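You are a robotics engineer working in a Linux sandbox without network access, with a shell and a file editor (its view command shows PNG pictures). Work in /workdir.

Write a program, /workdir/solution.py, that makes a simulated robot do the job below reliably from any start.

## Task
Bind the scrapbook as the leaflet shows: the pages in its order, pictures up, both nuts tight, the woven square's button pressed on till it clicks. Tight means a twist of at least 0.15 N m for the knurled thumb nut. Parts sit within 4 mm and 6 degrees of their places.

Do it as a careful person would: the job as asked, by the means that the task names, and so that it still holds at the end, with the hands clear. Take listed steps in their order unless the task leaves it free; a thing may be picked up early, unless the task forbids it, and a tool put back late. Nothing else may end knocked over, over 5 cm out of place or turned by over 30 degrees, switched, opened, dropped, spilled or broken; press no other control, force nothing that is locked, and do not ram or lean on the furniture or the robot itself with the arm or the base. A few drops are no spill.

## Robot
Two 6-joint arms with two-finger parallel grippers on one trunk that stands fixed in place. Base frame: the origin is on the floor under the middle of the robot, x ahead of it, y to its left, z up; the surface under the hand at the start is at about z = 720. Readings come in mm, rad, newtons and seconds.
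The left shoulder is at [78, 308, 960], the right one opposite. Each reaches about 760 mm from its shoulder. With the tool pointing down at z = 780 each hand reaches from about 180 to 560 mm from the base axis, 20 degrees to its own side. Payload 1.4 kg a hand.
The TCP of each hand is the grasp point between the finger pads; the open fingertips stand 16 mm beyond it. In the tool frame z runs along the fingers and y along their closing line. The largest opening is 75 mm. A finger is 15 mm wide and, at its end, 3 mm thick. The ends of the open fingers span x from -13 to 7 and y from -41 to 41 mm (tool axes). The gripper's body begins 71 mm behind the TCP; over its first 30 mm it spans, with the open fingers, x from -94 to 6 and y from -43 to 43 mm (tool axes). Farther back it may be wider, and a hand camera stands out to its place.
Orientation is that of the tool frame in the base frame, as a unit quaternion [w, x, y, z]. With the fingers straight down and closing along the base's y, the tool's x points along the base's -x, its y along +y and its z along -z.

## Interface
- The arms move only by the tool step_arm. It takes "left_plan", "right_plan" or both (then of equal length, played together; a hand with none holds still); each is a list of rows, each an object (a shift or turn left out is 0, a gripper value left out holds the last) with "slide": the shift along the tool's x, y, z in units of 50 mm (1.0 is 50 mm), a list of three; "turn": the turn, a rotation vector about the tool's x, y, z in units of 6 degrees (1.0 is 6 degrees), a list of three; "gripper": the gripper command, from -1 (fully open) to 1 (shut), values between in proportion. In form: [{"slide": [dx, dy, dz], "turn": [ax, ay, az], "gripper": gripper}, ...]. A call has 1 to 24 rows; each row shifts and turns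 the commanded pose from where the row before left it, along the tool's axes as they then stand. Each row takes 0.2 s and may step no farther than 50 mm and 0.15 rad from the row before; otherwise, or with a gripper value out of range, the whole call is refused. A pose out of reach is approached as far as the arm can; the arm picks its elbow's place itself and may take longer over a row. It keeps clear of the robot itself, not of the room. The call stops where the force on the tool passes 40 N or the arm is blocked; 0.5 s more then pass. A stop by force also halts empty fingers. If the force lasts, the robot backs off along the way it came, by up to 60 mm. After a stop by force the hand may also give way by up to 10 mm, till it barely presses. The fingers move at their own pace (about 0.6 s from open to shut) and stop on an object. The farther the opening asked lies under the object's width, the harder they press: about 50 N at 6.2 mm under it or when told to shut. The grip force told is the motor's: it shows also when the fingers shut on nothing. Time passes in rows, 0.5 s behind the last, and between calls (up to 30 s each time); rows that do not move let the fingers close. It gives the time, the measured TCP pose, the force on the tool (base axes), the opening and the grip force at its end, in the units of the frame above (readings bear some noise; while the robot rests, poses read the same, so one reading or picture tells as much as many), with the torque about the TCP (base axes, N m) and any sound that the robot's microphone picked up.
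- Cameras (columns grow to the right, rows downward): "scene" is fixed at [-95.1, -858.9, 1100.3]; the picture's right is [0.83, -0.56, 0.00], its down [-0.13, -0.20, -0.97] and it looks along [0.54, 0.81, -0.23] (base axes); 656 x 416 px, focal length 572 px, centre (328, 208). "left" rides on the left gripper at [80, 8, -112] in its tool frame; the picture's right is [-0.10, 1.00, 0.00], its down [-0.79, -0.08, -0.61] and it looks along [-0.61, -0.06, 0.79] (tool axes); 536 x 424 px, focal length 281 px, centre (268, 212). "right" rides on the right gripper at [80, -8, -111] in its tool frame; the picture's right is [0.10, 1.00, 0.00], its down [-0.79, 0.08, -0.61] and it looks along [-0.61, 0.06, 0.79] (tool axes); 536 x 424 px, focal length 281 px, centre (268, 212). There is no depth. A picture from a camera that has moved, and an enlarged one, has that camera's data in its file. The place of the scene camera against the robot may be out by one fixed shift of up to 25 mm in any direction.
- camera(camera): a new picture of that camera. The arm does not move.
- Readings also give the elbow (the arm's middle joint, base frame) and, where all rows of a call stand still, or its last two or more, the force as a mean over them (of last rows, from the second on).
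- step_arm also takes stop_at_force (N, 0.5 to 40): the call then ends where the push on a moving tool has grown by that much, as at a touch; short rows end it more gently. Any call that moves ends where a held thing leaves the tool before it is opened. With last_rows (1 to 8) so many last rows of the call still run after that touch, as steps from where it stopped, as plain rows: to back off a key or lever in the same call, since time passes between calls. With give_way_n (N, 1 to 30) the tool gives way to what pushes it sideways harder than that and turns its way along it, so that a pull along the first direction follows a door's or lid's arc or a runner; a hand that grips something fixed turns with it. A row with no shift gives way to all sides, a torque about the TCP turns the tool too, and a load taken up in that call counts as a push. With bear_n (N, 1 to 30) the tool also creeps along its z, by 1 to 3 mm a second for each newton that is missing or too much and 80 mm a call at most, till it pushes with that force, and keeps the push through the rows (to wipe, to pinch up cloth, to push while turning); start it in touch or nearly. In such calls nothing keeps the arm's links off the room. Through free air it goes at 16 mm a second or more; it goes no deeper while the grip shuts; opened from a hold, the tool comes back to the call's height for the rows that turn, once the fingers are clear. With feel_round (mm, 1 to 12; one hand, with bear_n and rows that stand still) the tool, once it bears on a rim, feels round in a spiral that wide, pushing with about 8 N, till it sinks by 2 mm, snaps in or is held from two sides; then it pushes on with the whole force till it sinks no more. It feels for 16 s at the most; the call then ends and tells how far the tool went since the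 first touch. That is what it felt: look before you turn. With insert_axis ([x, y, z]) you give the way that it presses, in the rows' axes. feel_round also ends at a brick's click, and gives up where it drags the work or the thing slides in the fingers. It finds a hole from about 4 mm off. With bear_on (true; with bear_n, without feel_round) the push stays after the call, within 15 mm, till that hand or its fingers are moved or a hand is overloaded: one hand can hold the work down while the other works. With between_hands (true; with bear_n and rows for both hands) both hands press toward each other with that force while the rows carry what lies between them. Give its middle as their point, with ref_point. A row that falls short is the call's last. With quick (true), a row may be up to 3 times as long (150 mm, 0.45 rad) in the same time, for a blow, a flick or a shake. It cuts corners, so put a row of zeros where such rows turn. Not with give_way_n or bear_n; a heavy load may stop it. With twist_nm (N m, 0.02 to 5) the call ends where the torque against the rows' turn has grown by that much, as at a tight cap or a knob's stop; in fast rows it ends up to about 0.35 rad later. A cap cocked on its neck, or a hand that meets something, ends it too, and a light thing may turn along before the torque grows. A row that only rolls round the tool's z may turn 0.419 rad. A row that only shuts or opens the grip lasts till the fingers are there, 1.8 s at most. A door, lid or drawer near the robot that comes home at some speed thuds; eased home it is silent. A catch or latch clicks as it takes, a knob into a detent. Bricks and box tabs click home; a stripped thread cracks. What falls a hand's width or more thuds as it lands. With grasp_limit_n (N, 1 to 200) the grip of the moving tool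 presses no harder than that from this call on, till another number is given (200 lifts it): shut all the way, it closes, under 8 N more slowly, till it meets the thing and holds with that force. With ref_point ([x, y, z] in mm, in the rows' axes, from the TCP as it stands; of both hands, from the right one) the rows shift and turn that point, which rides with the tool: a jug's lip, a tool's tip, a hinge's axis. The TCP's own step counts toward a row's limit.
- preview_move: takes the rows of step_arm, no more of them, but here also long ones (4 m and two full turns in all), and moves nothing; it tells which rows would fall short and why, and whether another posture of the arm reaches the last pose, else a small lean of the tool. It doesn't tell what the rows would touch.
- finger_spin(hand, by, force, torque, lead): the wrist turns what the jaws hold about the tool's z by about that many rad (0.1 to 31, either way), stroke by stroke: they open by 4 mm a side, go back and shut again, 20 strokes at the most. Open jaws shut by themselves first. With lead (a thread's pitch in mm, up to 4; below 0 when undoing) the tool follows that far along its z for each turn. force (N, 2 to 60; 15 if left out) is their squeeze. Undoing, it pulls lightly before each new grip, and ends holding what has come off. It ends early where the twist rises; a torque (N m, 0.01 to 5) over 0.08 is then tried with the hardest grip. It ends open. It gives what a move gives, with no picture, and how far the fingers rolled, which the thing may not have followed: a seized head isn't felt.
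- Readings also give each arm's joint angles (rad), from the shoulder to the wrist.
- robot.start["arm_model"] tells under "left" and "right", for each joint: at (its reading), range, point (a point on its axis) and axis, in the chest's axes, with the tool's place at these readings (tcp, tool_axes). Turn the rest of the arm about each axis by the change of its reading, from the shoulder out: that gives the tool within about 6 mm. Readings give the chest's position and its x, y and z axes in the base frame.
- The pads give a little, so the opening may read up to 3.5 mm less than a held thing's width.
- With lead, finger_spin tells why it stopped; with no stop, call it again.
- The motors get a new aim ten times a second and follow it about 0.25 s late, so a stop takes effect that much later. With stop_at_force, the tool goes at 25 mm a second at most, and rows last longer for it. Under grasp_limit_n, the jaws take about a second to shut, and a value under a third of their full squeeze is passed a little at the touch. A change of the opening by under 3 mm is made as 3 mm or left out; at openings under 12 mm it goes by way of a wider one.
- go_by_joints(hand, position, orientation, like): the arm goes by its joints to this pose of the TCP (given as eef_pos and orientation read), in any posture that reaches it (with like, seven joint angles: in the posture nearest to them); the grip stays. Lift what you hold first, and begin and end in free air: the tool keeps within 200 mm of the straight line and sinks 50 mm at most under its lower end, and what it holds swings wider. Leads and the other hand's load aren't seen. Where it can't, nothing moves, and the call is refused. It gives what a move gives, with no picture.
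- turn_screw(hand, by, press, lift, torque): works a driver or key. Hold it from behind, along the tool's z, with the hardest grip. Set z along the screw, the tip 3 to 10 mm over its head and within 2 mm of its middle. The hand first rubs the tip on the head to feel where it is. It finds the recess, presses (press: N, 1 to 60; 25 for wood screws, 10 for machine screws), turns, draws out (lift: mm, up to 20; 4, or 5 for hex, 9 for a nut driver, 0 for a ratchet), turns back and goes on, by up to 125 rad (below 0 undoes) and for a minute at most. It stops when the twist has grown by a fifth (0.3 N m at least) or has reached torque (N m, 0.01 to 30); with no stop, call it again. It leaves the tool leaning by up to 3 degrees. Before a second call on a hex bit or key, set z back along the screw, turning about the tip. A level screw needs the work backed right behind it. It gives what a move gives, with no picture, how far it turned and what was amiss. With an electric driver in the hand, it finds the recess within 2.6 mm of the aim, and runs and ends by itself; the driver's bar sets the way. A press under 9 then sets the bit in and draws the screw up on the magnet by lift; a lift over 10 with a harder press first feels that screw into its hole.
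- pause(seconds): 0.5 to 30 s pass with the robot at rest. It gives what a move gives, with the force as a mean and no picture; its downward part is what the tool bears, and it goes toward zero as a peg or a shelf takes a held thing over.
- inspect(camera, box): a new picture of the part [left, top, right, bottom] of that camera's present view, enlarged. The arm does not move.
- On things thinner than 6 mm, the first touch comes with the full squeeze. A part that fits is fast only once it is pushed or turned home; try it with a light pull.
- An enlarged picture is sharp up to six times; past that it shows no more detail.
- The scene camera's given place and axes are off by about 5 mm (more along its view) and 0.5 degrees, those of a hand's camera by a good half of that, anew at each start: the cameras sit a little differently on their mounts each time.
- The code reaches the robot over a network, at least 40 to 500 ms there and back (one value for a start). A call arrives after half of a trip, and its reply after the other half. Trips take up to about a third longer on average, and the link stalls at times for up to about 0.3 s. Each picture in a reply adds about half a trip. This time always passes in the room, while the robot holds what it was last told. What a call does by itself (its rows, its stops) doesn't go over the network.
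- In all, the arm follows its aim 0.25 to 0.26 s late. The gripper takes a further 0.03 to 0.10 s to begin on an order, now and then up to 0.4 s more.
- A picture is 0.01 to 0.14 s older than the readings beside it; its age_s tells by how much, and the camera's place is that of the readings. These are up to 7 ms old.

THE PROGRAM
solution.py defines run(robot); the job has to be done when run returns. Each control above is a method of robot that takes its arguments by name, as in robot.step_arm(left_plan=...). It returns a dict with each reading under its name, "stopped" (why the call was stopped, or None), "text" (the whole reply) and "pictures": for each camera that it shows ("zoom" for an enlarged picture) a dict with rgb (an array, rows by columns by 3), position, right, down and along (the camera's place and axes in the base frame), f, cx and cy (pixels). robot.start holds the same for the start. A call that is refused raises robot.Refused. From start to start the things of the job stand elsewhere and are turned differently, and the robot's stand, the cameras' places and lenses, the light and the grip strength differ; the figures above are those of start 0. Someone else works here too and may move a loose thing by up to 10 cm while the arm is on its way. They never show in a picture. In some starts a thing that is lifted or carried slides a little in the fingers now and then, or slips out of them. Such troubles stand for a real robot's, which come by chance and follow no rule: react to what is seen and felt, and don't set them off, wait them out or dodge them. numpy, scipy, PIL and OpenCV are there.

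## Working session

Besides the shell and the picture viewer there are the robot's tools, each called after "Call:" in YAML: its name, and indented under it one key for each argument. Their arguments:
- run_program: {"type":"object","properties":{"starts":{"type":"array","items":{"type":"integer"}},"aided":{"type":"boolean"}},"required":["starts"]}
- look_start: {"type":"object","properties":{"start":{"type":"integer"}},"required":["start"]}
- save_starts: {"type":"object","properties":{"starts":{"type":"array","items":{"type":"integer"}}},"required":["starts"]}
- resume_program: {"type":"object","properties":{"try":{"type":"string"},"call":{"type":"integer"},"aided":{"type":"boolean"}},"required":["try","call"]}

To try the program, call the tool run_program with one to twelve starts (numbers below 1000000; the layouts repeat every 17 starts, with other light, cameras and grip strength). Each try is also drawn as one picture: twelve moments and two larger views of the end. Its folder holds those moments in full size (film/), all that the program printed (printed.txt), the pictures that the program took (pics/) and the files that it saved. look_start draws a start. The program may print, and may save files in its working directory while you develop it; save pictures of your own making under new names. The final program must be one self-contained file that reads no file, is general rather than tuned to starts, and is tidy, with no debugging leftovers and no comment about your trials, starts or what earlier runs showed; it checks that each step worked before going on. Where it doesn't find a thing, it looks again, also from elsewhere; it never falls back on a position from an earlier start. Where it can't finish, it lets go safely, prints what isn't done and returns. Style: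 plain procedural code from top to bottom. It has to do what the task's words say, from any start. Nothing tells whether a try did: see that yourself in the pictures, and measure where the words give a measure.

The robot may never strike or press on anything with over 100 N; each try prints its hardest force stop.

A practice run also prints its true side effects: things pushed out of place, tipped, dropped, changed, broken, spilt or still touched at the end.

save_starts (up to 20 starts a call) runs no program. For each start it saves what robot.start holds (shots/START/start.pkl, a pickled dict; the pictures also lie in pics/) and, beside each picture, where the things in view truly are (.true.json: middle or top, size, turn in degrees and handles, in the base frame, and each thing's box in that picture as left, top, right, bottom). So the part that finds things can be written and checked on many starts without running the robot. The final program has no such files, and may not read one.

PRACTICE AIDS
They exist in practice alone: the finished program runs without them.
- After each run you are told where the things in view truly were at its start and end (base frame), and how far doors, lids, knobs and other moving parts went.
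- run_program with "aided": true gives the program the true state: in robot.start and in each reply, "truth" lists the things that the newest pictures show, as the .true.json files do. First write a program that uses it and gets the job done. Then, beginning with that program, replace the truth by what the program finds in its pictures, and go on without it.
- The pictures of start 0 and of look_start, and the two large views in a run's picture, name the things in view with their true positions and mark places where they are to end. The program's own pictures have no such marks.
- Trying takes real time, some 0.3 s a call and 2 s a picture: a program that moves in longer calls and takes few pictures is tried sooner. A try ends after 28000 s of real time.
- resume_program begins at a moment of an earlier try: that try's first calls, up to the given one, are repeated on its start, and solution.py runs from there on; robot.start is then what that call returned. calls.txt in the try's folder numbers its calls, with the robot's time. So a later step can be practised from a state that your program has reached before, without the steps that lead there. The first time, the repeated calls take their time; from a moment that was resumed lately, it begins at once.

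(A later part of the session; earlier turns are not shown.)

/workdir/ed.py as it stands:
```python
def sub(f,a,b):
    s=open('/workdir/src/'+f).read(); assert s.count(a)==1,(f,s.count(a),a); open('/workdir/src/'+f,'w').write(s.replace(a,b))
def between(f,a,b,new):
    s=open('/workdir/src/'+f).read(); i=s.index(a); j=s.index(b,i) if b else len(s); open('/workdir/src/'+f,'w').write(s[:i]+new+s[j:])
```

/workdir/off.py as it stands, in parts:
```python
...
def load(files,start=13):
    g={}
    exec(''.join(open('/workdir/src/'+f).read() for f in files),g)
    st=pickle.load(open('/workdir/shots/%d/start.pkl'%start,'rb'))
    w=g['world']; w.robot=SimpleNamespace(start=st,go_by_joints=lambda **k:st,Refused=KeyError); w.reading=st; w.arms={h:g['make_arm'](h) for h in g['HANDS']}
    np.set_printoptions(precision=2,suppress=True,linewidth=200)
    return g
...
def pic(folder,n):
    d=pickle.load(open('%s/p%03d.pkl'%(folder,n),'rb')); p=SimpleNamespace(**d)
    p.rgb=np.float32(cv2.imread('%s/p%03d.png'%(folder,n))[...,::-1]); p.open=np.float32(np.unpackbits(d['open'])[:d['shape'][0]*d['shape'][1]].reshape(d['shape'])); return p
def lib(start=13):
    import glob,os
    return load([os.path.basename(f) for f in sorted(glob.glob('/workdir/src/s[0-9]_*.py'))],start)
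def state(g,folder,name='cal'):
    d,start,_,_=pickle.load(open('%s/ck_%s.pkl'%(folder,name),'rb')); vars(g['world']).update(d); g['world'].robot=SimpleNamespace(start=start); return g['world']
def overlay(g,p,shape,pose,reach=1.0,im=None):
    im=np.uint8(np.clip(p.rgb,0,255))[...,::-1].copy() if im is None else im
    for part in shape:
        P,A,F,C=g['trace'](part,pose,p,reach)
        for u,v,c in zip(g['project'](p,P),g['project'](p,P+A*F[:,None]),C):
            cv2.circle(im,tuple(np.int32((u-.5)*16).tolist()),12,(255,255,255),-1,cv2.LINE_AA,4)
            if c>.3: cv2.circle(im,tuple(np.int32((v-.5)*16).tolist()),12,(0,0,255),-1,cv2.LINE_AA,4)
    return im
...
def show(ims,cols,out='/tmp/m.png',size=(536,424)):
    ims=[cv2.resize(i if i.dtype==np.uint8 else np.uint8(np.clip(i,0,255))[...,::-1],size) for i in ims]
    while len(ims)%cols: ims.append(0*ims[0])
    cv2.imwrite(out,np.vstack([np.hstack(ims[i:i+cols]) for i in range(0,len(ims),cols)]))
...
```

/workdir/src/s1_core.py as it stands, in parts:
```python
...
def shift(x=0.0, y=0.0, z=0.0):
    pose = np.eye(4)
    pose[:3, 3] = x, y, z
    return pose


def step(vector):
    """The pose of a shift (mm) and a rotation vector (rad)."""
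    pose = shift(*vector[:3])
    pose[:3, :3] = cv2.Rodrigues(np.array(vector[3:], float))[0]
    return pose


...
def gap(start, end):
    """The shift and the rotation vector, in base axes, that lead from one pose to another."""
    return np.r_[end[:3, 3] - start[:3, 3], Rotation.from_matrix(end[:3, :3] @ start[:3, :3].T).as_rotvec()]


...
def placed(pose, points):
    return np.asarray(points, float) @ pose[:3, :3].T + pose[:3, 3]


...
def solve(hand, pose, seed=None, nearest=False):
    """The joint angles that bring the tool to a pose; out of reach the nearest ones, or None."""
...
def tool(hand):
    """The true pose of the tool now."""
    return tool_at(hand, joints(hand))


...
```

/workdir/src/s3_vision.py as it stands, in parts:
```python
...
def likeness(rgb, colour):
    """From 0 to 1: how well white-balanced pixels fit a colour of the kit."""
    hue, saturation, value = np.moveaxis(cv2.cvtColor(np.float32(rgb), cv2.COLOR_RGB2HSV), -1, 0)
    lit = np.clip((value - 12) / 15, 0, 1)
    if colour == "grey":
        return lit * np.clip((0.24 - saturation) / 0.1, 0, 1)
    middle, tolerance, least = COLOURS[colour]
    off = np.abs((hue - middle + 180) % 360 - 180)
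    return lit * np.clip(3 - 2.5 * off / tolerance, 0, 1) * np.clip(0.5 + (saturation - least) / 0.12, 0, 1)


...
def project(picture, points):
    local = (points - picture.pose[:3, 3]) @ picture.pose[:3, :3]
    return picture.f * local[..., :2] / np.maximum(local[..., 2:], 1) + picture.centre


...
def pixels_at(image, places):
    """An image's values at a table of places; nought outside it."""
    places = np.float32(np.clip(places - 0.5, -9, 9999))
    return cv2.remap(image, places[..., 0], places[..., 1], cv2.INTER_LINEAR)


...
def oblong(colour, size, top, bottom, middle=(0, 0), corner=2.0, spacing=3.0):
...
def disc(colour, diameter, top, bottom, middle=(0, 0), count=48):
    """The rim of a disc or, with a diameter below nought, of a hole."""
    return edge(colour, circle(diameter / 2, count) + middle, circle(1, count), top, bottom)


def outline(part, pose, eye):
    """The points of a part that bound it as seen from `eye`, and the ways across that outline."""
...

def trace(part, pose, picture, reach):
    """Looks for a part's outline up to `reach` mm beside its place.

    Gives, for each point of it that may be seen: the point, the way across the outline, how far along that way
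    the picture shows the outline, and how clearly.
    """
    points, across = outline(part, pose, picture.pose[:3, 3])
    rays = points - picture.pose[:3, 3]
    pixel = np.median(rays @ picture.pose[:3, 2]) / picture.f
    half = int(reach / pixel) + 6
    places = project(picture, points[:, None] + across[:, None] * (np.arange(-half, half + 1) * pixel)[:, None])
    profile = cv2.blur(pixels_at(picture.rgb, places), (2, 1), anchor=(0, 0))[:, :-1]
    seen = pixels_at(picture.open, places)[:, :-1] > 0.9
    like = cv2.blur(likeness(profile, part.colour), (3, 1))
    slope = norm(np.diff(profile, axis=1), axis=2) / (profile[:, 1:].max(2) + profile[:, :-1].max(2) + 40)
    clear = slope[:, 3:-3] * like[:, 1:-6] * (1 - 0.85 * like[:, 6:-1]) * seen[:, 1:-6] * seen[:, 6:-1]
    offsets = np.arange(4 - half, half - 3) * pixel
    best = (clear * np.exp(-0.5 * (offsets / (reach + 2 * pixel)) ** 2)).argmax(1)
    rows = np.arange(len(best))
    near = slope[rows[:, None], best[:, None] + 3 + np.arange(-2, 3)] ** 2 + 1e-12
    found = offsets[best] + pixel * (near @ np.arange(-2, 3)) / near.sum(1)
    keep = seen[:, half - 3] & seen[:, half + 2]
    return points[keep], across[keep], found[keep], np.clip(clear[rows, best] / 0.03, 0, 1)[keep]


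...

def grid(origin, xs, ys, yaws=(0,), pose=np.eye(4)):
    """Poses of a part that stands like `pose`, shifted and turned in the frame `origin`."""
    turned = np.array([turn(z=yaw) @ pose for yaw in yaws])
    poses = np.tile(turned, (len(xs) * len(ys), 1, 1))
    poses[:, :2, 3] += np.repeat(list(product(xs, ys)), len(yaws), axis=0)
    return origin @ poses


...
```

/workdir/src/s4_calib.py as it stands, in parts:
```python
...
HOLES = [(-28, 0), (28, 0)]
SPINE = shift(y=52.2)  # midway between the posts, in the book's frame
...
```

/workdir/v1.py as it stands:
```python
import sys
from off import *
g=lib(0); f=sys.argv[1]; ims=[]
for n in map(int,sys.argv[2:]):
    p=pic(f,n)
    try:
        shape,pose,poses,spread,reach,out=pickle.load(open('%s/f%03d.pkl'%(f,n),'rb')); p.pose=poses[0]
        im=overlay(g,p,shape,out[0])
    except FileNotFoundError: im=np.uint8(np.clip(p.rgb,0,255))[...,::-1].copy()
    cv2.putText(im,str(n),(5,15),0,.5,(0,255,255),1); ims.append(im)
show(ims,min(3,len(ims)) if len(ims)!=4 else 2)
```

```bash
cd /workdir && cat > dips.py <<'E'
import sys,re
for f in sys.argv[1:]:
    print('==',f); L=open(f+'/notes.txt').read().split('\n'); out=''
    for i,l in enumerate(L):
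        if ' dip ' in l:
            m=re.search(r'\[(.*?)\]',L[i-1]); v=[float(x) for x in m.group(1).split()]
            out+=' (%.1f %.1f %.1f r%.0f y%.1f)'%(v[0],v[1],v[2],v[3],v[5])
        elif 'seen' in l or 'lifted' in l or 'tilt' in l or 'near' in l or 'grip' in l: pass
        else:
            if out: print('    ',out); out=''
            print(re.sub(r'\s+',' ',l)[:130])
E
python3 dips.py runs/022_start1 runs/022_start0
```

```text
== runs/022_start1
 142 p040 red score 0.99 share 0.81 [ 74.9 -227.57 -0.55]
 174 p042 watch left eye [-17. 191. 296.] share 0.84 [-1.82 -1.44 1.1 0.26 -0.04 -0.17]
      (-0.7 0.4 32.0 r-27 y-0.1)
 194 p046 laid 0.8913043478260869 [ 1.46 1.78 0.14 -0.39 -0.2 0.18]
 203 p048 spacer score 1.00 share 0.89 [ 38.16 261.12 -3.96 0.02 -0.04 -0.23]
 230 p052 watch right eye [ 0. -229. 219.] share 0.61 [-1.12 1.65 0.13 0.59 -0.09 0.18]
      (0.8 0.4 31.6 r-1 y0.4)
 243 p057 laid 0.2814814814814815 [-0.58 0.64 8.68 0.54 -0.17 0.03]
 253 p059 orange score 0.49 share 0.76 [ -93.4 -226.52 -1.54]
 292 p061 watch left eye [-16. 191. 295.] share 0.63 [-1.36 -1.18 1.28 0.1 0.3 -0.21]
      (1.2 1.1 35.2 r-26 y0.1) (-0.9 0.1 32.0 r-27 y0.1)
 316 p066 laid 0.8726708074534162 [ 0.99 0.85 0.18 -0.07 -0.54 0.89]
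 324 p068 spacer score 1.00 share 0.63 [ 38.36 129.29 -4.34 -0.01 -0.02 -0.18]
 352 p072 watch right eye [ 0. -231. 221.] share 0.57 [-0.82 1.58 0.06 0.44 0.09 0.21]
      (2.8 0.5 39.8 r-6 y1.6) (0.8 -0.8 38.5 r-6 y0.0) (-1.4 1.1 38.0 r-5 y0.3) (1.0 -1.2 38.3 r-6 y-0.1) (0.6 1.8 37.4 r-5 y0.5) (0.2 0.1 38.2 r-6 y0.7) (-0.2 -1.4 38.5 r-5 y0.8) (-0.0 -1.1 38.4 r-6 y0.3) (0.6 0.6 37.5 r-5 y0.3) (1.6 -1.7 38.2 r-6 y-0.1) (-0.2 -0.6 37.9 r-5 y0.3) (-1.6 -0.8 37.8 r-6 y-0.0) (-0.7 1.3 37.7 r-6 y0.4) (1.6 -0.1 37.9 r-6 y0.1) (1.2 0.5 37.8 r-5 y0.2) (0.1 -0.4 37.4 r-0 y-0.3) (0.8 0.0 37.5 r0 y-0.2) (-0.2 -0.1 37.5 r-0 y0.1) (-0.1 1.8 36.2 r0 y0.1) (-1.6 -0.4 37.7 r0 y-0.3) (-0.7 -0.5 37.7 r-0 y-0.2) (-0.3 -0.1 37.4 r0 y-0.1) (-0.6 -0.5 37.7 r0 y0.2) (0.2 -0.3 37.6 r0 y-0.2) (0.5 -1.8 38.0 r-0 y-0.6) (-1.6 -1.5 37.8 r0 y-0.5) (-1.2 0.0 37.8 r0 y0.2) (-1.1 0.4 28.9 r-0 y0.6)
 487 p106 laid 0.37777777777777777 [-0.86 0.65 0.34 -7.02 -0.54 0.07]
 496 p108 yellow score 0.69 share 0.79 [ -9.38 -227.28 -0.93]
 535 p110 watch left eye [-37. 232. 247.] share 0.63 [-1.55 -0.4 1.02 -0.18 -0.27 -0.14]
      (1.6 3.9 38.1 r-25 y-0.1) (1.1 -1.0 31.5 r-26 y-0.1)
 558 p115 laid 0.8229813664596274 [ 0.44 0.45 -0.9 -0.16 -0.07 0.36]
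 566 p117 spacer score 1.00 share 0.89 [ 38.17 217.28 -4.25 0.06 -0.05 0.77]
 603 p121 watch right eye [ 2. -230. 219.] share 0.42 [-1.11 1.35 0.61 0.28 -0.28 0.21]
 612 p123 out of reach ['row 11 (row 11: the arm would meet the other arm; short by 5.0 mm and 0.017 rad)']
      (17.2 -17.4 30.4 r-7 y0.3)
 614 p126 laid 0.010526315789473684 [ 1. 0.17 1.33 -0.2 2.04 -0.34]
 624 p128 green score 0.92 share 0.81 [ 32.32 -227.28 -0.77]
 663 p130 watch left eye [-31. 236. 257.] share 0.56 [-1.95 -0.54 1.4 -0.94 0.8 -0.37]
      (-1.3 1.4 37.6 r-25 y0.3) (0.3 1.9 37.8 r-25 y0.0) (-1.8 -1.5 30.2 r-26 y-0.5)
 691 p136 laid 0.8198757763975155 [-0.25 -0.46 2.96 2.86 -0.88 0.69]
 698 p138 spacer score 0.99 share 0.89 [ 31.24 166.18 -4.55 -0.05 -0.01 -2.51]
 729 p142 watch right eye [ 1. -231. 219.] share 0.39 [-1.19 1.38 0.18 0.37 0. 0.19]
      (-0.3 1.1 30.9 r-1 y-0.2)
 741 p147 laid 0.5851851851851851 [ 0.89 0.64 2.94 -8.45 0.16 -0.17]
 750 p149 purple score 1.00 share 0.79 [ -51.48 -226.55 -1.82]
 791 p151 watch left eye [-14. 190. 296.] share 0.52 [-1.6 0.45 1.36 -0.12 0.45 -0.03]
      (4.2 3.8 38.2 r-26 y0.2) (-1.6 -2.3 31.1 r-27 y-0.7)
 815 p156 laid 0.8975155279503105 [-0.25 -0.78 3.32 2.44 -0.37 0.06]
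 823 p158 spacer score 0.56 share 0.12 [ 67.89 108.05 -3.9 0. 0. -0.25]
 823 p159 spacer score 0.53 share 0.26 [ 40.48 107.95 -3.97 -0. 0. -0.27]
 823 p160 spacer score 0.50 share 0.10 [ 27.95 116.23 -3.97 0. -0. -2.63]
 826 p162 spacer score 1.00 share 0.88 [ 37.92 307.29 -4.39 0.06 -0.02 -0.86]
 852 p166 watch right eye [ -60. -235. 202.] share 0.47 [-0.83 1.35 1.08 0.32 -0.4 0.23]
      (-0.2 0.2 36.3 r-1 y-0.4) (0.2 -0.6 32.0 r-1 y-0.0)
 868 p172 laid 0.562962962962963 [-0.4 0.29 1.74 -8.22 0.37 -0.03]

== runs/022_start0
 159 p039 red score 1.00 share 0.81 [ 73.9 -225.31 -0.99]
 200 p041 watch left eye [-20. 190. 297.] share 0.80 [-2.64 -0.08 0.63 -0.82 0.16 -0.24]
      (-2.4 3.0 38.7 r-25 y0.6) (0.1 -1.5 30.5 r-27 y-0.3)
 230 p046 laid 0.8757763975155279 [ 0.59 -0.03 1.25 0.85 -0.2 0.68]
 240 p048 spacer score 1.00 share 0.89 [ 44.59 259.83 -2.65 0.02 -0.16 -0.09]
 274 p052 watch right eye [ -45. -227. 218.] share 0.59 [-0.71 1.45 -0.27 0.36 0.17 0.48]
      (1.8 -1.4 37.9 r-5 y-0.6) (-1.1 -1.3 38.4 r-5 y0.0) (-1.1 -1.5 37.9 r-5 y-0.3) (-0.8 -0.1 38.0 r-5 y0.1) (-0.3 0.7 37.4 r-5 y-0.1) (-0.7 1.0 37.4 r-5 y-0.1) (0.4 -1.5 38.1 r-5 y-0.3) (1.2 -0.5 38.0 r-5 y0.3) (0.2 -1.6 38.3 r-5 y-0.2) (1.0 -0.5 38.0 r-5 y0.1) (-1.0 -0.9 38.3 r-5 y0.2) (-1.1 -0.6 37.8 r-5 y0.3) (-1.4 1.4 35.4 r-5 y-0.3) (-0.4 0.6 35.5 r-5 y-0.1) (1.2 0.0 37.9 r-5 y-0.1) (-0.4 0.3 37.0 r-0 y-0.2) (-1.0 1.1 33.7 r-0 y0.1)
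 378 p075 laid 0.3925925925925926 [-1.01 0.23 1.4 -0.1 -0.41 0.1 ]
 389 p077 orange score 0.58 share 0.64 [ -93.63 -224.72 -1.56]
 437 p079 watch left eye [-19. 191. 300.] share 0.63 [-2.93 0.32 0.67 -0.83 -0.17 -0. ]
      (-1.6 3.1 38.4 r-25 y0.4) (-0.6 -2.3 28.9 r-27 y0.1)
 465 p084 laid 0.8819875776397516 [-0.17 -1.23 1.58 1.18 0.35 1.01]
 475 p086 spacer score 0.99 share 0.59 [ 43.02 126.92 -3.27 -0.01 -0.11 -0.15]
 508 p090 watch right eye [ -44. -227. 218.] share 0.56 [-0.92 0.99 -0.23 0.31 0.16 0.44]
      (0.9 -0.8 37.9 r-5 y-0.6) (0.0 -1.3 38.0 r-5 y0.2) (-2.4 -1.4 38.3 r-5 y0.0) (-0.5 -1.1 37.8 r-5 y-0.0) (-0.2 -0.3 37.8 r-5 y-0.3) (-0.7 -0.8 38.0 r-5 y-0.0) (-0.4 -1.2 38.0 r-5 y0.1) (-0.1 -1.3 37.9 r-5 y-0.2) (-0.5 -1.7 37.8 r-5 y-0.4) (1.8 -0.8 37.9 r-5 y-0.1) (-0.3 -1.2 37.9 r-5 y0.2) (-1.2 0.5 37.6 r-5 y0.1) (-1.8 -0.8 38.0 r-5 y-0.1) (0.3 -0.1 37.9 r-5 y-0.3) (-0.3 -1.0 37.9 r-5 y-0.2) (-1.1 -0.3 37.4 r-6 y-0.4) (-1.1 -1.4 37.9 r-2 y-0.1) (-0.6 0.5 35.8 r-2 y0.1) (-0.3 0.2 33.4 r-2 y-0.0)
 628 p117 laid 0.37777777777777777 [-0.96 0.17 1.71 0.42 -1.42 0.26]
 639 p119 yellow score 0.63 share 0.81 [ -10.29 -225.07 -1.54]
 685 p121 watch left eye [-21. 188. 299.] share 0.57 [-2.78 -0.03 1.29 -0.89 -0.1 0. ]
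      (-1.6 2.3 38.3 r-25 y0.5) (-1.1 -2.2 28.6 r-27 y-0.2)
 714 p126 laid 0.8322981366459627 [ 0.54 -0.1 1.41 1.23 0.12 0.87]
 724 p128 spacer score 1.00 share 0.88 [ 44.49 215.54 -2.9 0.01 -0.14 0.97]
 767 p132 watch right eye [ -45. -227. 218.] share 0.58 [-1.04 1.48 -0.6 0.28 -0.01 0.51]
 774 p134 stopped: stopped in row 10 (left hand): the force on the tool passed its limit at 75 N (the readings are from after the 
```

```bash
cd /workdir && cut -c1-170 runs/022_start16/notes.txt; tail -12 runs/022_start0/notes.txt | cut -c1-170; tail -9 runs/022_start3/notes.txt | cut -c1-170
```

```text
 132 p039 red score 0.98 share 0.81 [  73.78 -225.32    0.28]
 154 p039 grip 5.5 5.0 [ 2.7   1.55 -3.24 -0.    4.76  0.37] [ 0.02  1.04  0.81  1.2   1.42 -1.55]
 156 p039 lifted 5.0 [-2.1, -0.3, -5.2] [-2.21  0.31  3.72]
 157 p039 lifted 5.0 [-0.4, 0.0, -6.7] [-2.2  -1.75  4.73]
 159 p039 lifted 5.0 [-1.2, 0.0, -8.8] [-2.22  0.04  8.01]
 161 p039 lifted 4.8 [0.5, 0.5, -8.5] [-1.74 -1.46 13.96]
 164 p039 lifted 4.8 [8.0, 0.6, -5.6] [ 0.73  4.3  27.8 ]
 171 p039 stopped: stopped in row 9 (right hand): the arm was blocked; the commanded pose is now the measured one
 700 p125   seen 0.89 [ -1.09  -2.23  28.62 -26.94   0.82  -0.23] moved [ 0.07  0.43 -0.63]
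 700 p125   dip 1 [0. 0.] [ 1.41 -2.12 -0.5 ] [0.2 0.7 0.9]
 714 p126 laid 0.8322981366459627 [ 0.54 -0.1   1.41  1.23  0.12  0.87]
 724 p128 spacer score 1.00 share 0.88 [ 44.49 215.54  -2.9    0.01  -0.14   0.97]
 724 p128 tilt 25.000000000000004 [1.0, 1.0]
 739 p130   near 0.76 [ 0.67  1.76 -1.05 -0.01  0.07  0.15]
 756 p130   grip 15.1 17.6 [-2.08  1.84 -2.1 ]
 767 p132 watch right eye [ -45. -227.  218.] share 0.58 [-1.04  1.48 -0.6   0.28 -0.01  0.51]
 770 p133   seen 0.56 [  5.75  -0.84  52.13 -29.61   0.06   1.08] moved [ 4.66 -0.41  0.95]
 770 p134   seen 0.50 [  5.59  -0.9   51.97 -30.72   0.05   1.09] moved [-0.15 -0.05 -0.16]
 774 p134 stopped: stopped in row 10 (left hand): the force on the tool passed its limit at 75 N (the readings are from after the stop); the commanded pose is now the mea
 774 p135   seen 0.16 [-92.19 130.53 -10.68  16.66  23.     4.68] moved [-2.13 -1.58 -2.11]
 496 p098 spacer score 1.00 share 0.82 [ 35.96 126.5   -4.61  -0.02   0.01  -0.04]
 496 p098 tilt 10.000000000000012 [1.0, 1.0]
 507 p100   near 0.82 [ 0.82  1.98 -0.25 -0.   -0.04  0.09]
 518 p100   grip 15.1 17.4 [0.3  0.73 0.74]
 529 p102 watch right eye [  31. -227.  216.] share 0.44 [-0.73  1.73 -0.17  0.79  0.59 -0.02]
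 532 p103   seen 0.44 [  4.48  -0.9   49.69 -27.6    1.11   0.15] moved [ 2.9  -0.69 -1.1 ]
 532 p104   seen 0.51 [  5.97  -0.82  49.66 -29.23   1.11   0.12] moved [ 1.49  0.12 -0.03]
 535 p104 out of reach ['row 5 (row 5: the arm would meet the other arm; short by 2.0 mm and 0.052 rad)']
 536 p105   seen 0.16 [  3.59  -0.09  44.91 -14.68   1.4    0.84] moved [ 1.7  -0.16 -1.64]
```

```bash
cd /workdir && python3 v1.py runs/022_start0 130 133 91 && cp /tmp/m.png /tmp/a.png && python3 v1.py runs/022_start3 100 103 105 && python3 -c "
import cv2,numpy as np
cv2.imwrite('/tmp/m.png',np.vstack([cv2.imread('/tmp/a.png'),cv2.imread('/tmp/m.png')]))"; grep -A3 "grip 1" runs/022_start[013]/notes.txt | grep -v watch | cut -c6-130 | grep -v '^$' | awk 'NR%3!=0'
```

```text
022_start0/notes.txt: 263 p050   grip 15.1 19.3 [-0.26  0.35 -0.68]
022_start0/notes.txt- 279 p053   seen 0.55 [  0.32   4.62  49.67 -10.49   0.22  -0.18] moved [ 0.26  4.45 -1.18]
022_start0/notes.txt: 498 p088   grip 15.1 17.8 [-0.57 -0.4  -0.94]
022_start0/notes.txt- 512 p091   seen 0.51 [ 0.83  5.1  51.29 -9.78 -0.54 -0.29] moved [-0.21  4.71 -0.49]
022_start0/notes.txt: 756 p130   grip 15.1 17.6 [-2.08  1.84 -2.1 ]
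022_start0/notes.txt- 770 p133   seen 0.56 [  5.75  -0.84  52.13 -29.61   0.06   1.08] moved [ 4.66 -0.41  0.95]
022_start1/notes.txt: 219 p050   grip 15.2 15.8 [ 1.49 -0.78 -0.03]
022_start1/notes.txt- 233 p053   seen 0.63 [-0.23  1.36 50.58 -0.66  0.36 -0.11] moved [ 0.35  0.89 -0.53]
022_start1/notes.txt: 340 p070   grip 15.2 16.4 [-1.67  0.99 -2.71]
022_start1/notes.txt- 356 p073   seen 0.43 [-0.58  3.1  50.44 -8.93  1.07  0.04] moved [-1.13  2.54 -1.49]
022_start1/notes.txt: 592 p119   grip 15.2 16.4 [ 3.96 -3.6   3.06]
022_start1/notes.txt- 606 p122   seen 0.49 [ -0.39  -0.44  50.9  -29.14  -0.85  -0.15] moved [-0.12  0.53 -0.91]
022_start1/notes.txt: 718 p140   grip 15.2 16.1 [-1.28  1.85 -1.95]
022_start1/notes.txt- 731 p143   seen 0.70 [ 0.2   4.51 52.08 -0.98  0.3  -0.08] moved [1.01 4.34 0.19]
022_start1/notes.txt: 842 p164   grip 15.2 16.5 [-0.99 -0.48 -0.2 ]
022_start1/notes.txt- 854 p167   seen 0.66 [ 0.55  2.74 51.42  0.3   0.95  0.68] moved [ 1.53  2.17 -0.94]
022_start3/notes.txt: 236 p049   grip 15.1 16.4 [ 0.26 -0.29 -0.92]
022_start3/notes.txt- 250 p052   seen 0.59 [-0.9   0.02 51.52 -0.94 -0.67 -0.54] moved [ 0.2  -0.52  0.84]
022_start3/notes.txt: 359 p070   grip 15.1 16.5 [-1.03 -0.9  -0.11]
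022_start3/notes.txt- 374 p073   seen 0.54 [ 0.66 -1.05 53.7   0.57  1.83 -1.  ] moved [-0.04 -0.93  1.86]
022_start3/notes.txt: 518 p100   grip 15.1 17.4 [0.3  0.73 0.74]
022_start3/notes.txt- 532 p103   seen 0.44 [  4.48  -0.9   49.69 -27.6    1.11   0.15] moved [ 2.9  -0.69 -1.1 ]
```

View /tmp/m.png

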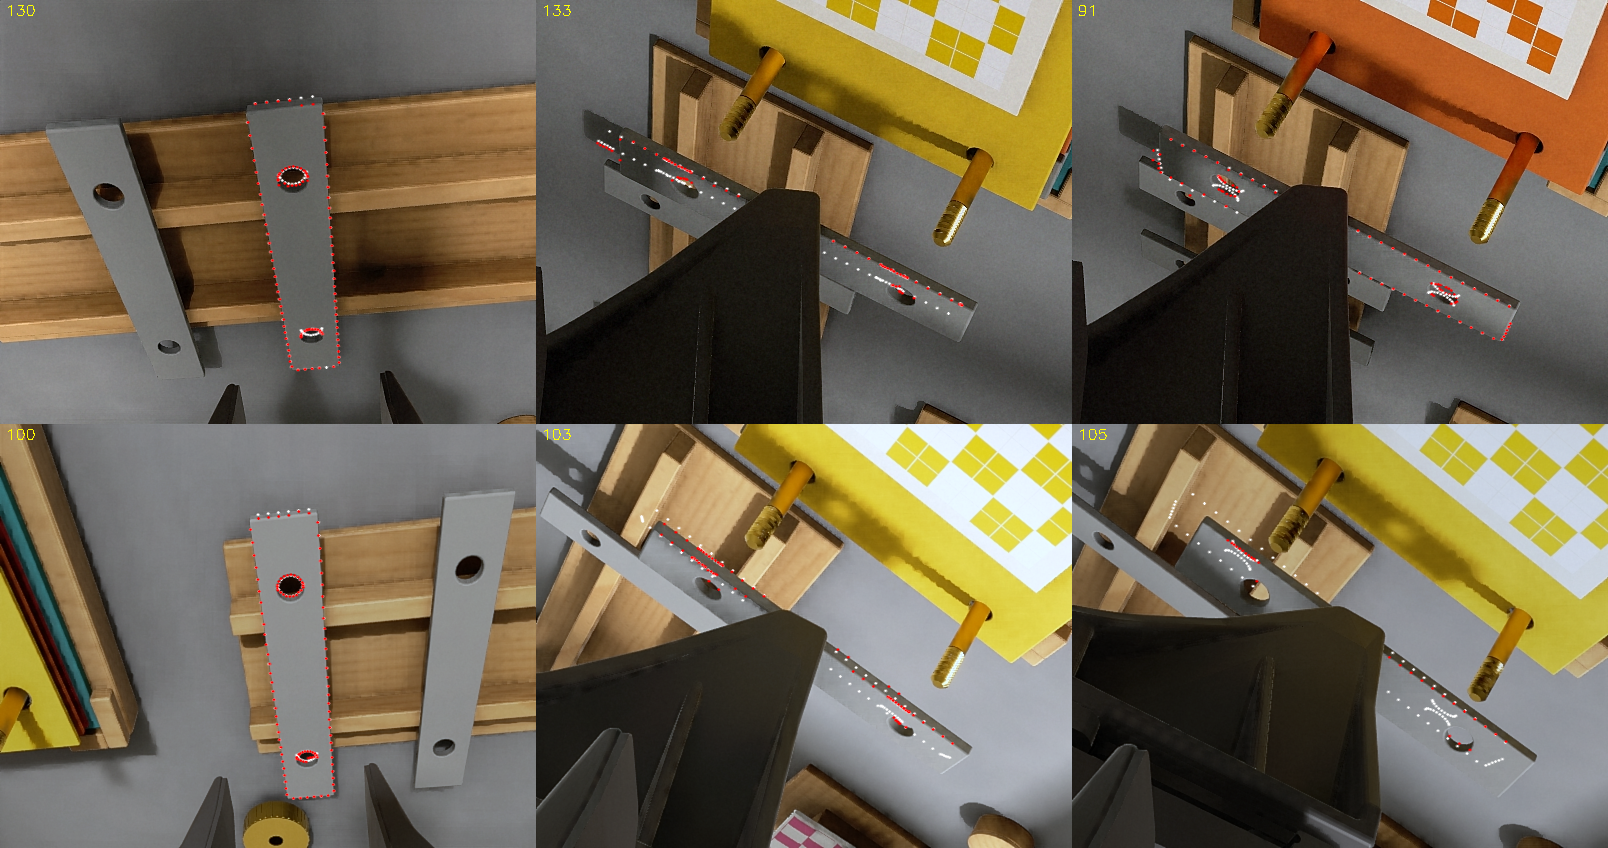

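```bash
cd /workdir
cp -r src /tmp/src_022
python3 - <<'E'
from ed import *
sub('s3_vision.py','''    if colour == "grey":
''','''    if colour == "any":
        return np.ones_like(lit)
    if colour == "grey":
''')
between('s3_vision.py','def trace(','def grid(','''def profiles(part, pose, picture, reach):
    """How clearly a picture shows a part's outline, up to `reach` mm beside each point of it that may be seen.

    Gives the points, the ways across the outline, the offsets along these ways and a table of clearness.
    """
    points, across = outline(part, pose, picture.pose[:3, 3])
    rays = points - picture.pose[:3, 3]
    pixel = np.median(rays @ picture.pose[:3, 2]) / picture.f
    half = int(reach / pixel) + 6
    spots = points[:, None] + across[:, None] * (np.arange(-half, half + 1) * pixel)[:, None]
    along = pixel * np.cross(across, rays / norm(rays, axis=1, keepdims=True))[:, None]
    profile = np.mean([pixels_at(picture.rgb, project(picture, spots + side * along)) for side in (-1.3, 0, 1.3)], axis=0)
    profile = cv2.blur(profile, (2, 1), anchor=(0, 0))[:, :-1]
    seen = pixels_at(picture.open, project(picture, spots))[:, :-1] > 0.9
    slope = norm(np.diff(profile, axis=1), axis=2) / (profile[:, 1:].max(2) + profile[:, :-1].max(2) + 40)
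    clear = slope[:, 3:-3] * seen[:, 1:-6] * seen[:, 6:-1]
    if part.colour != "any":
        like = cv2.blur(likeness(profile, part.colour), (3, 1))
        clear *= like[:, 1:-6] * (1 - 0.85 * like[:, 6:-1])
    keep = seen[:, half - 3] & seen[:, half + 2]
    return points[keep], across[keep], np.arange(4 - half, half - 3) * pixel, clear[keep], slope[keep]


def trace(part, pose, picture, reach):
    """For each point of a part's outline: the point, the way across, where along it the outline shows, how clearly."""
    points, across, offsets, clear, slope = profiles(part, pose, picture, reach)
    pixel = offsets[1] - offsets[0]
    best = (clear * np.exp(-0.5 * (offsets / (reach + 2 * pixel)) ** 2)).argmax(1)
    rows = np.arange(len(best))
    near = slope[rows[:, None], best[:, None] + 3 + np.arange(-2, 3)] ** 2 + 1e-12
    found = offsets[best] + pixel * (near @ np.arange(-2, 3)) / near.sum(1)
    return points, across, found, np.clip(clear[rows, best] / 0.03, 0, 1)


def line_up(shape, pose, picture, reach):
    """The pose shifted across the view, by up to `reach` mm, to where the whole outline shows best."""
    ray = placed(pose, shape[0].points.mean(0)) - picture.pose[:3, 3]
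    steps = np.array(list(product(np.linspace(-reach, reach, 61), repeat=2)))
    shifts = steps[norm(steps, axis=1) <= reach] @ np.linalg.svd(ray[None])[2][1:]
    scores = np.zeros(len(shifts))
    for part in shape:
        _, across, offsets, clear, _ = profiles(part, pose, picture, reach + 1)
        if len(clear):
            pixel = offsets[1] - offsets[0]
            clear = cv2.GaussianBlur(np.float32(clear / (clear + 0.03)), (0, 1), max(0.3, reach / 20) / pixel)
            columns = np.clip(np.rint((across @ shifts.T - offsets[0]) / pixel).astype(int), 0, len(offsets) - 1)
            scores += np.take_along_axis(clear, columns, 1).sum(0)
    return shift(*shifts[scores.argmax()]) @ pose


def fit(shape, pose, pictures, spread, reach):
    """Fits a shape's pose to its outline in the pictures.

    `spread` tells how far the pose may be off in each of its own six directions (mm, degrees). Gives the pose and
    the share of the outline that bears it out.
    """
    weights = 1 / np.r_[spread[:3], np.radians(spread[3:])] ** 2
    guess = pose
    for reach in np.geomspace(reach, 0.8, 5):
        traces = [trace(part, pose, picture, reach) for part in shape for picture in pictures]
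        points, across, found, clear = (np.concatenate(column) for column in zip(*traces))
        slopes = np.c_[across @ pose[:3, :3], np.cross(points - pose[:3, 3], across) @ pose[:3, :3]]
        away, change = gap(np.eye(4), inv(guess) @ pose), np.zeros(6)
        for scale in np.geomspace(reach, reach / 4, 5):
            trust = 4 * clear / (1 + ((found - slopes @ change) / scale) ** 2) ** 2
            change = np.linalg.solve(slopes.T * trust @ slopes + np.diag(weights),
                                     slopes.T * trust @ found - weights * away)
        pose = pose @ step(change)
    return pose, ((clear > 0.3) & (np.abs(found - slopes @ change) < 0.6)).sum() / (len(found) + 15)


''')
E
cat > an17.py <<'E'
import sys,re
from off import *
g=lib(0); globals().update({k:g[k] for k in 'oblong disc HOLES fit line_up gap inv shift SPINE tool placed portion'.split()})
SP=[oblong('any',(90,16),3,0,spacing=2),oblong('any',(90,16),3,3,spacing=2),*[disc('any',-6.6,3,3,h,32) for h in HOLES]]
f=sys.argv[1]; w=state(g,f,'cal'); ims=[]
L=open(f+'/notes.txt').read().split('\n'); held=None
for i,l in enumerate(L):
    if 'grip 15' in l: held='new'
    if 'score' in l: held=None
    if held is None or 'seen' not in l: continue
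    n=int(l.split()[1][1:]); p=pic(f,n); w.reading=p.reading
    shape,pose,poses,spread,reach,out=pickle.load(open('%s/f%03d.pkl'%(f,n),'rb')); p.pose=poses[0]
    if isinstance(held,str): held=inv(tool('left'))@pose; print('--')
    p0=tool('left')@held; p1=line_up(SP,p0,p,8); P,sh=fit(SP,p1,[p],(2,2,2,.7,3,1),1.2)
    print(n,'%.2f'%sh,gap(np.eye(4),inv(w.book@SPINE)@P)*[1,1,1,57,57,57],gap(p0,P)*[1,1,1,57,57,57],'dip' in L[i+1])
    if len(ims)<60: ims.append(overlay(g,p,SP,P))
show(ims[::max(1,len(ims)//6)][:6],3)
E
python3 an17.py runs/022_start0
```

```text
--
53 0.91 [ 0.24  2.3  49.8  -0.54  0.38  0.18] [ 0.16  2.13 -1.05 -0.44  0.01  0.14] False
54 0.90 [ 0.27  2.32 49.77 -0.61  0.38  0.2 ] [ 0.19  2.15 -1.09 -0.5   0.01  0.16] False
55 0.92 [ 1.78 -3.28 37.97  6.36  0.26  0.13] [ 0.26  1.49 -0.58 -0.49  0.11  0.11] True
56 0.91 [-1.14 -2.68 38.1   6.    0.55  0.84] [ 0.25  1.43 -0.63 -0.57  0.15  0.19] True
57 0.93 [-1.11 -3.55 38.02  5.88  0.21  0.56] [-0.1   0.98 -0.59 -0.63  0.08  0.04] True
58 0.89 [-0.88 -1.99 38.09  5.99  0.42  0.8 ] [-0.42  0.74 -0.7  -0.64 -0.19 -0.13] True
59 0.91 [-0.32 -1.95 37.9   5.95  0.14  0.65] [-0.24  0.78 -0.78 -0.62 -0.24 -0.03] True
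60 0.91 [-0.74 -1.42 37.83  6.11  0.42  0.83] [-0.03  0.89 -0.66 -0.55 -0.09  0.02] True
61 0.89 [ 0.37 -3.05 37.93  5.91  0.03  0.47] [ 0.44  1.12 -0.51 -0.46 -0.34 -0.05] True
62 0.91 [ 1.01 -2.27 37.97  5.84  0.1   0.9 ] [ 0.05  0.7  -0.49 -0.55 -0.04 -0.08] True
63 0.91 [ 0.17 -3.02 38.09  5.81  0.32  0.55] [-0.02  0.68 -0.56 -0.51 -0.16 -0.19] True
64 0.93 [ 0.94 -2.14 37.84  6.    0.03  0.79] [ 0.17  0.99 -0.72 -0.53 -0.1  -0.1 ] True
65 0.92 [-1.07 -2.27 37.99  5.74  0.57  0.89] [ 0.05  0.92 -0.86 -0.55  0.08  0.06] True
66 0.91 [-1.11 -2.46 37.82  5.56  0.29  0.63] [ 0.18  0.97 -0.9  -0.55 -0.08 -0.04] True
67 0.92 [-1.47 -0.36 35.28  6.    0.17  0.35] [ 0.35  0.72 -0.71 -0.51 -0.21 -0.08] True
68 0.91 [-0.47 -0.32 34.88  5.96  0.38  0.39] [ 0.11  0.98 -0.82 -0.52 -0.21 -0.15] True
69 0.92 [ 1.13 -1.56 37.67  5.99  0.09  0.49] [ 0.17  0.51 -0.83 -0.48 -0.14 -0.16] True
70 0.90 [ 0.24 -1.15 51.27 11.73  0.56  0.56] [ 0.29  1.14 -1.43 -0.27 -0.16  0.  ] False
71 0.91 [ 0.2  -1.09 51.2  11.66  0.53  0.43] [ 0.25  1.19 -1.5  -0.34 -0.18 -0.13] False
72 0.90 [-0.51 -1.43 37.03 11.33  0.99  1.01] [ 0.35  0.8  -0.97 -0.76  0.05 -0.14] True
73 0.82 [-1.11 -0.06 33.48 11.68  1.24  1.06] [ 0.32  0.75 -0.76 -0.64  0.18 -0.13] True
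74 0.86 [-1.02  0.66 10.84 12.13  0.44  0.82] [ 0.25  0.7  -1.32 -0.47 -0.4  -0.27] False
--
91 0.89 [ 0.77  1.87 51.82 -0.1  -0.1   0.24] [-0.31  1.49  0.04 -0.31 -0.08  0.08] False
92 0.90 [ 0.75  1.98 51.63 -0.06 -0.09  0.25] [-0.32  1.59 -0.15 -0.27 -0.08  0.09] False
93 0.89 [ 0.88 -2.77 37.95  6.09  0.34  0.15] [-0.05  0.9   0.48 -0.54 -0.22 -0.12] True
94 0.92 [-0.05 -2.3  37.5   6.23  0.01  0.62] [-0.29  1.22 -0.07 -0.54 -0.31 -0.16] True
95 0.92 [-2.43 -2.19 37.64  6.27  0.21  0.51] [ 0.01  1.09 -0.02 -0.55 -0.11 -0.04] True
96 0.91 [-0.54 -2.47 37.56  6.    0.21  0.49] [-0.24  0.8   0.29 -0.56 -0.35 -0.13] True
97 0.89 [-0.22 -1.36 37.35  6.1  -0.05  0.18] [-0.49  0.51 -0.15 -0.52 -0.35 -0.22] True
98 0.90 [-0.73 -1.66 37.37  6.15 -0.01  0.49] [-0.15  0.98 -0.01 -0.52 -0.43 -0.16] True
99 0.90 [-0.44 -2.02 37.4   5.94  0.06  0.51] [-0.06  0.67  0.14 -0.49 -0.38 -0.19] True
100 0.89 [-0.08 -2.26 37.4   6.   -0.04  0.28] [-0.42  0.63  0.13 -0.47 -0.48 -0.21] True
101 0.93 [-0.51 -2.89 37.38  5.88  0.08  0.35] [-0.82  0.05  0.22 -0.46 -0.47 -0.22] True
102 0.92 [ 1.84 -2.35 37.7   5.9   0.01  0.93] [ 0.31  0.67  0.23 -0.48 -0.3  -0.  ] True
103 0.90 [-0.31 -2.21 37.39  5.83  0.04  1.1 ] [ 0.31  0.8   0.05 -0.48 -0.38 -0.17] True
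104 0.91 [-1.15 -0.55 37.12  6.07  0.08  0.85] [ 0.35  0.91  0.14 -0.42 -0.35 -0.11] True
105 0.92 [-1.73 -1.96 37.53  5.76  0.29  0.61] [-0.09  0.49  0.09 -0.41 -0.37 -0.16] True
106 0.91 [ 0.29 -1.15 37.44  6.    0.03  0.42] [ 0.04  0.45  0.15 -0.43 -0.27 -0.28] True
107 0.90 [-0.28 -2.21 37.48  5.75  0.22  0.6 ] [-0.37  0.35  0.22 -0.42 -0.33 -0.16] True
108 0.92 [-3.53  0.27 46.67 11.65  0.86  0.18] [-1.83 -1.28 -0.71 -0.58 -0.34 -0.76] False
109 0.94 [-3.55  0.25 46.64 11.74  0.9   0.23] [-1.84 -1.3  -0.74 -0.49 -0.3  -0.7 ] False
110 0.89 [-1.1  -2.59 37.63  3.21 -0.1  -0.09] [ 0.09  0.77  0.1  -0.35 -0.22  0.02] True
111 0.93 [-1.47 -2.84 48.68  9.38  0.55  0.18] [-1.47 -0.49 -1.19 -0.38 -0.08 -0.25] False
112 0.93 [-1.44 -2.94 48.77  9.39  0.57  0.24] [-1.44 -0.59 -1.1  -0.37 -0.06 -0.19] False
113 0.91 [-1.05 -2.04 37.24  9.14  0.41  0.58] [-0.07  0.2   0.01 -0.53 -0.19 -0.31] True
114 0.90 [-0.62 -0.15 35.13  9.28  0.2   0.43] [ 0.2   0.42 -0.15 -0.53 -0.29 -0.39] True
115 0.84 [-0.33 -0.41 32.74  9.35  0.34  0.59] [ 0.32  0.28 -0.03 -0.58 -0.06 -0.23] True
116 0.88 [-1.14  0.37 16.23 12.02  0.1   0.76] [ 0.18  0.69 -0.37 -0.56 -0.21 -0.36] False
--
133 0.90 [ 2.12  2.44 51.85 -1.05  0.32  0.37] [ 1.08  2.91  0.67 -0.53  0.23  0.19] False
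134 0.90 [ 2.1   2.41 51.72 -1.12  0.33  0.4 ] [ 1.06  2.88  0.54 -0.6   0.24  0.22] False
135 0.53 [-92.85 130.4  -11.2   45.61  24.5   -3.43] [ 1.49 -2.11 -4.24 -0.09 -0.2  -0.23] False
```

View /tmp/m.png

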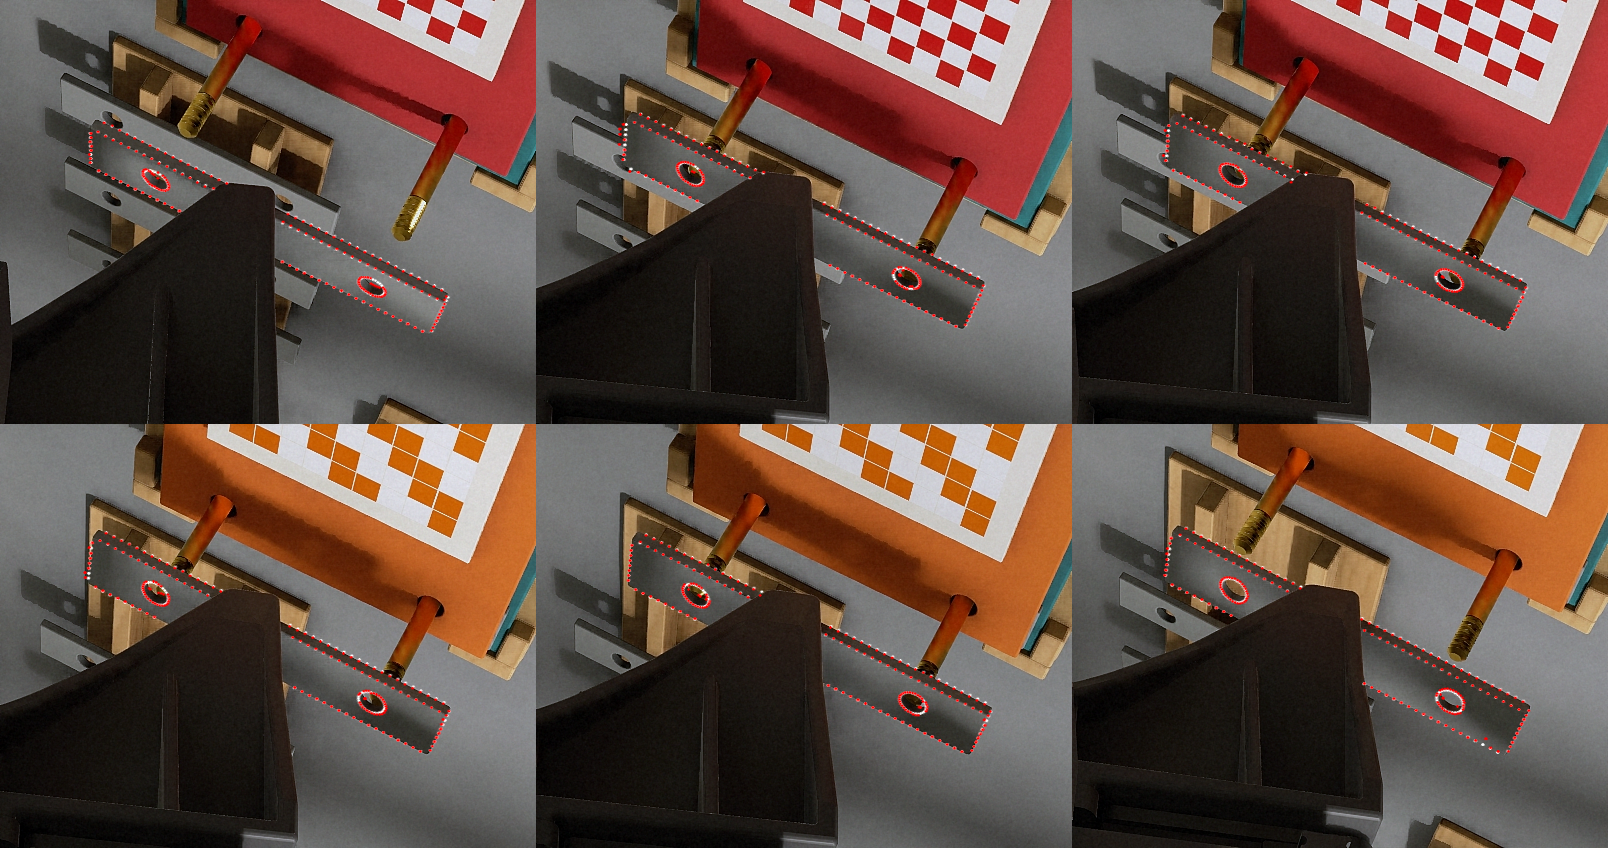

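```bash
cd /workdir && sed -n '/p117/,/p122/p' runs/022_start1/notes.txt | cut -c1-150; python3 v1.py runs/022_start1 116 119 70 140; grep -n "" runs/022_start1/calls.txt | sed -n '290,322p' | cut -c1-140
```

```text
 566 p117 spacer score 1.00 share 0.89 [ 38.17 217.28  -4.25   0.06  -0.05   0.77]
 566 p117 tilt 10.000000000000012 [1.0, 1.0]
 577 p119   near 0.84 [-0.95 -1.02 -0.06 -0.06 -0.    0.16]
 592 p119   grip 15.2 16.4 [ 3.96 -3.6   3.06]
 603 p121 watch right eye [   2. -230.  219.] share 0.42 [-1.11  1.35  0.61  0.28 -0.28  0.21]
 606 p122   seen 0.49 [ -0.39  -0.44  50.9  -29.14  -0.85  -0.15] moved [-0.12  0.53 -0.91]
290:290 553.7 s step_arm
291:291 555.7 s step_arm
292:292 558.5 s step_arm
293:293 558.6 s inspect
294:294 564.5 s step_arm
295:295 565.7 s step_arm
296:296 565.7 s camera
297:297 566.4 s inspect
298:298 567.8 s step_arm
299:299 573.3 s step_arm
300:300 574.0 s step_arm
301:301 574.8 s step_arm
302:302 575.6 s step_arm
303:303 576.4 s step_arm
304:304 577.2 s step_arm
305:305 577.5 s camera
306:306 577.6 s inspect
307:307 579.1 s step_arm
308:308 579.9 s step_arm
309:309 580.7 s step_arm
310:310 581.5 s step_arm
311:311 582.3 s step_arm
312:312 583.1 s step_arm
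313:313 584.6 s step_arm
314:314 585.5 s step_arm
315:315 586.2 s step_arm
316:316 587.0 s step_arm
317:317 587.8 s step_arm
318:318 588.6 s step_arm
319:319 591.6 s step_arm
320:320 593.6 s step_arm
321:321 596.3 s step_arm
322:322 602.2 s step_arm
```

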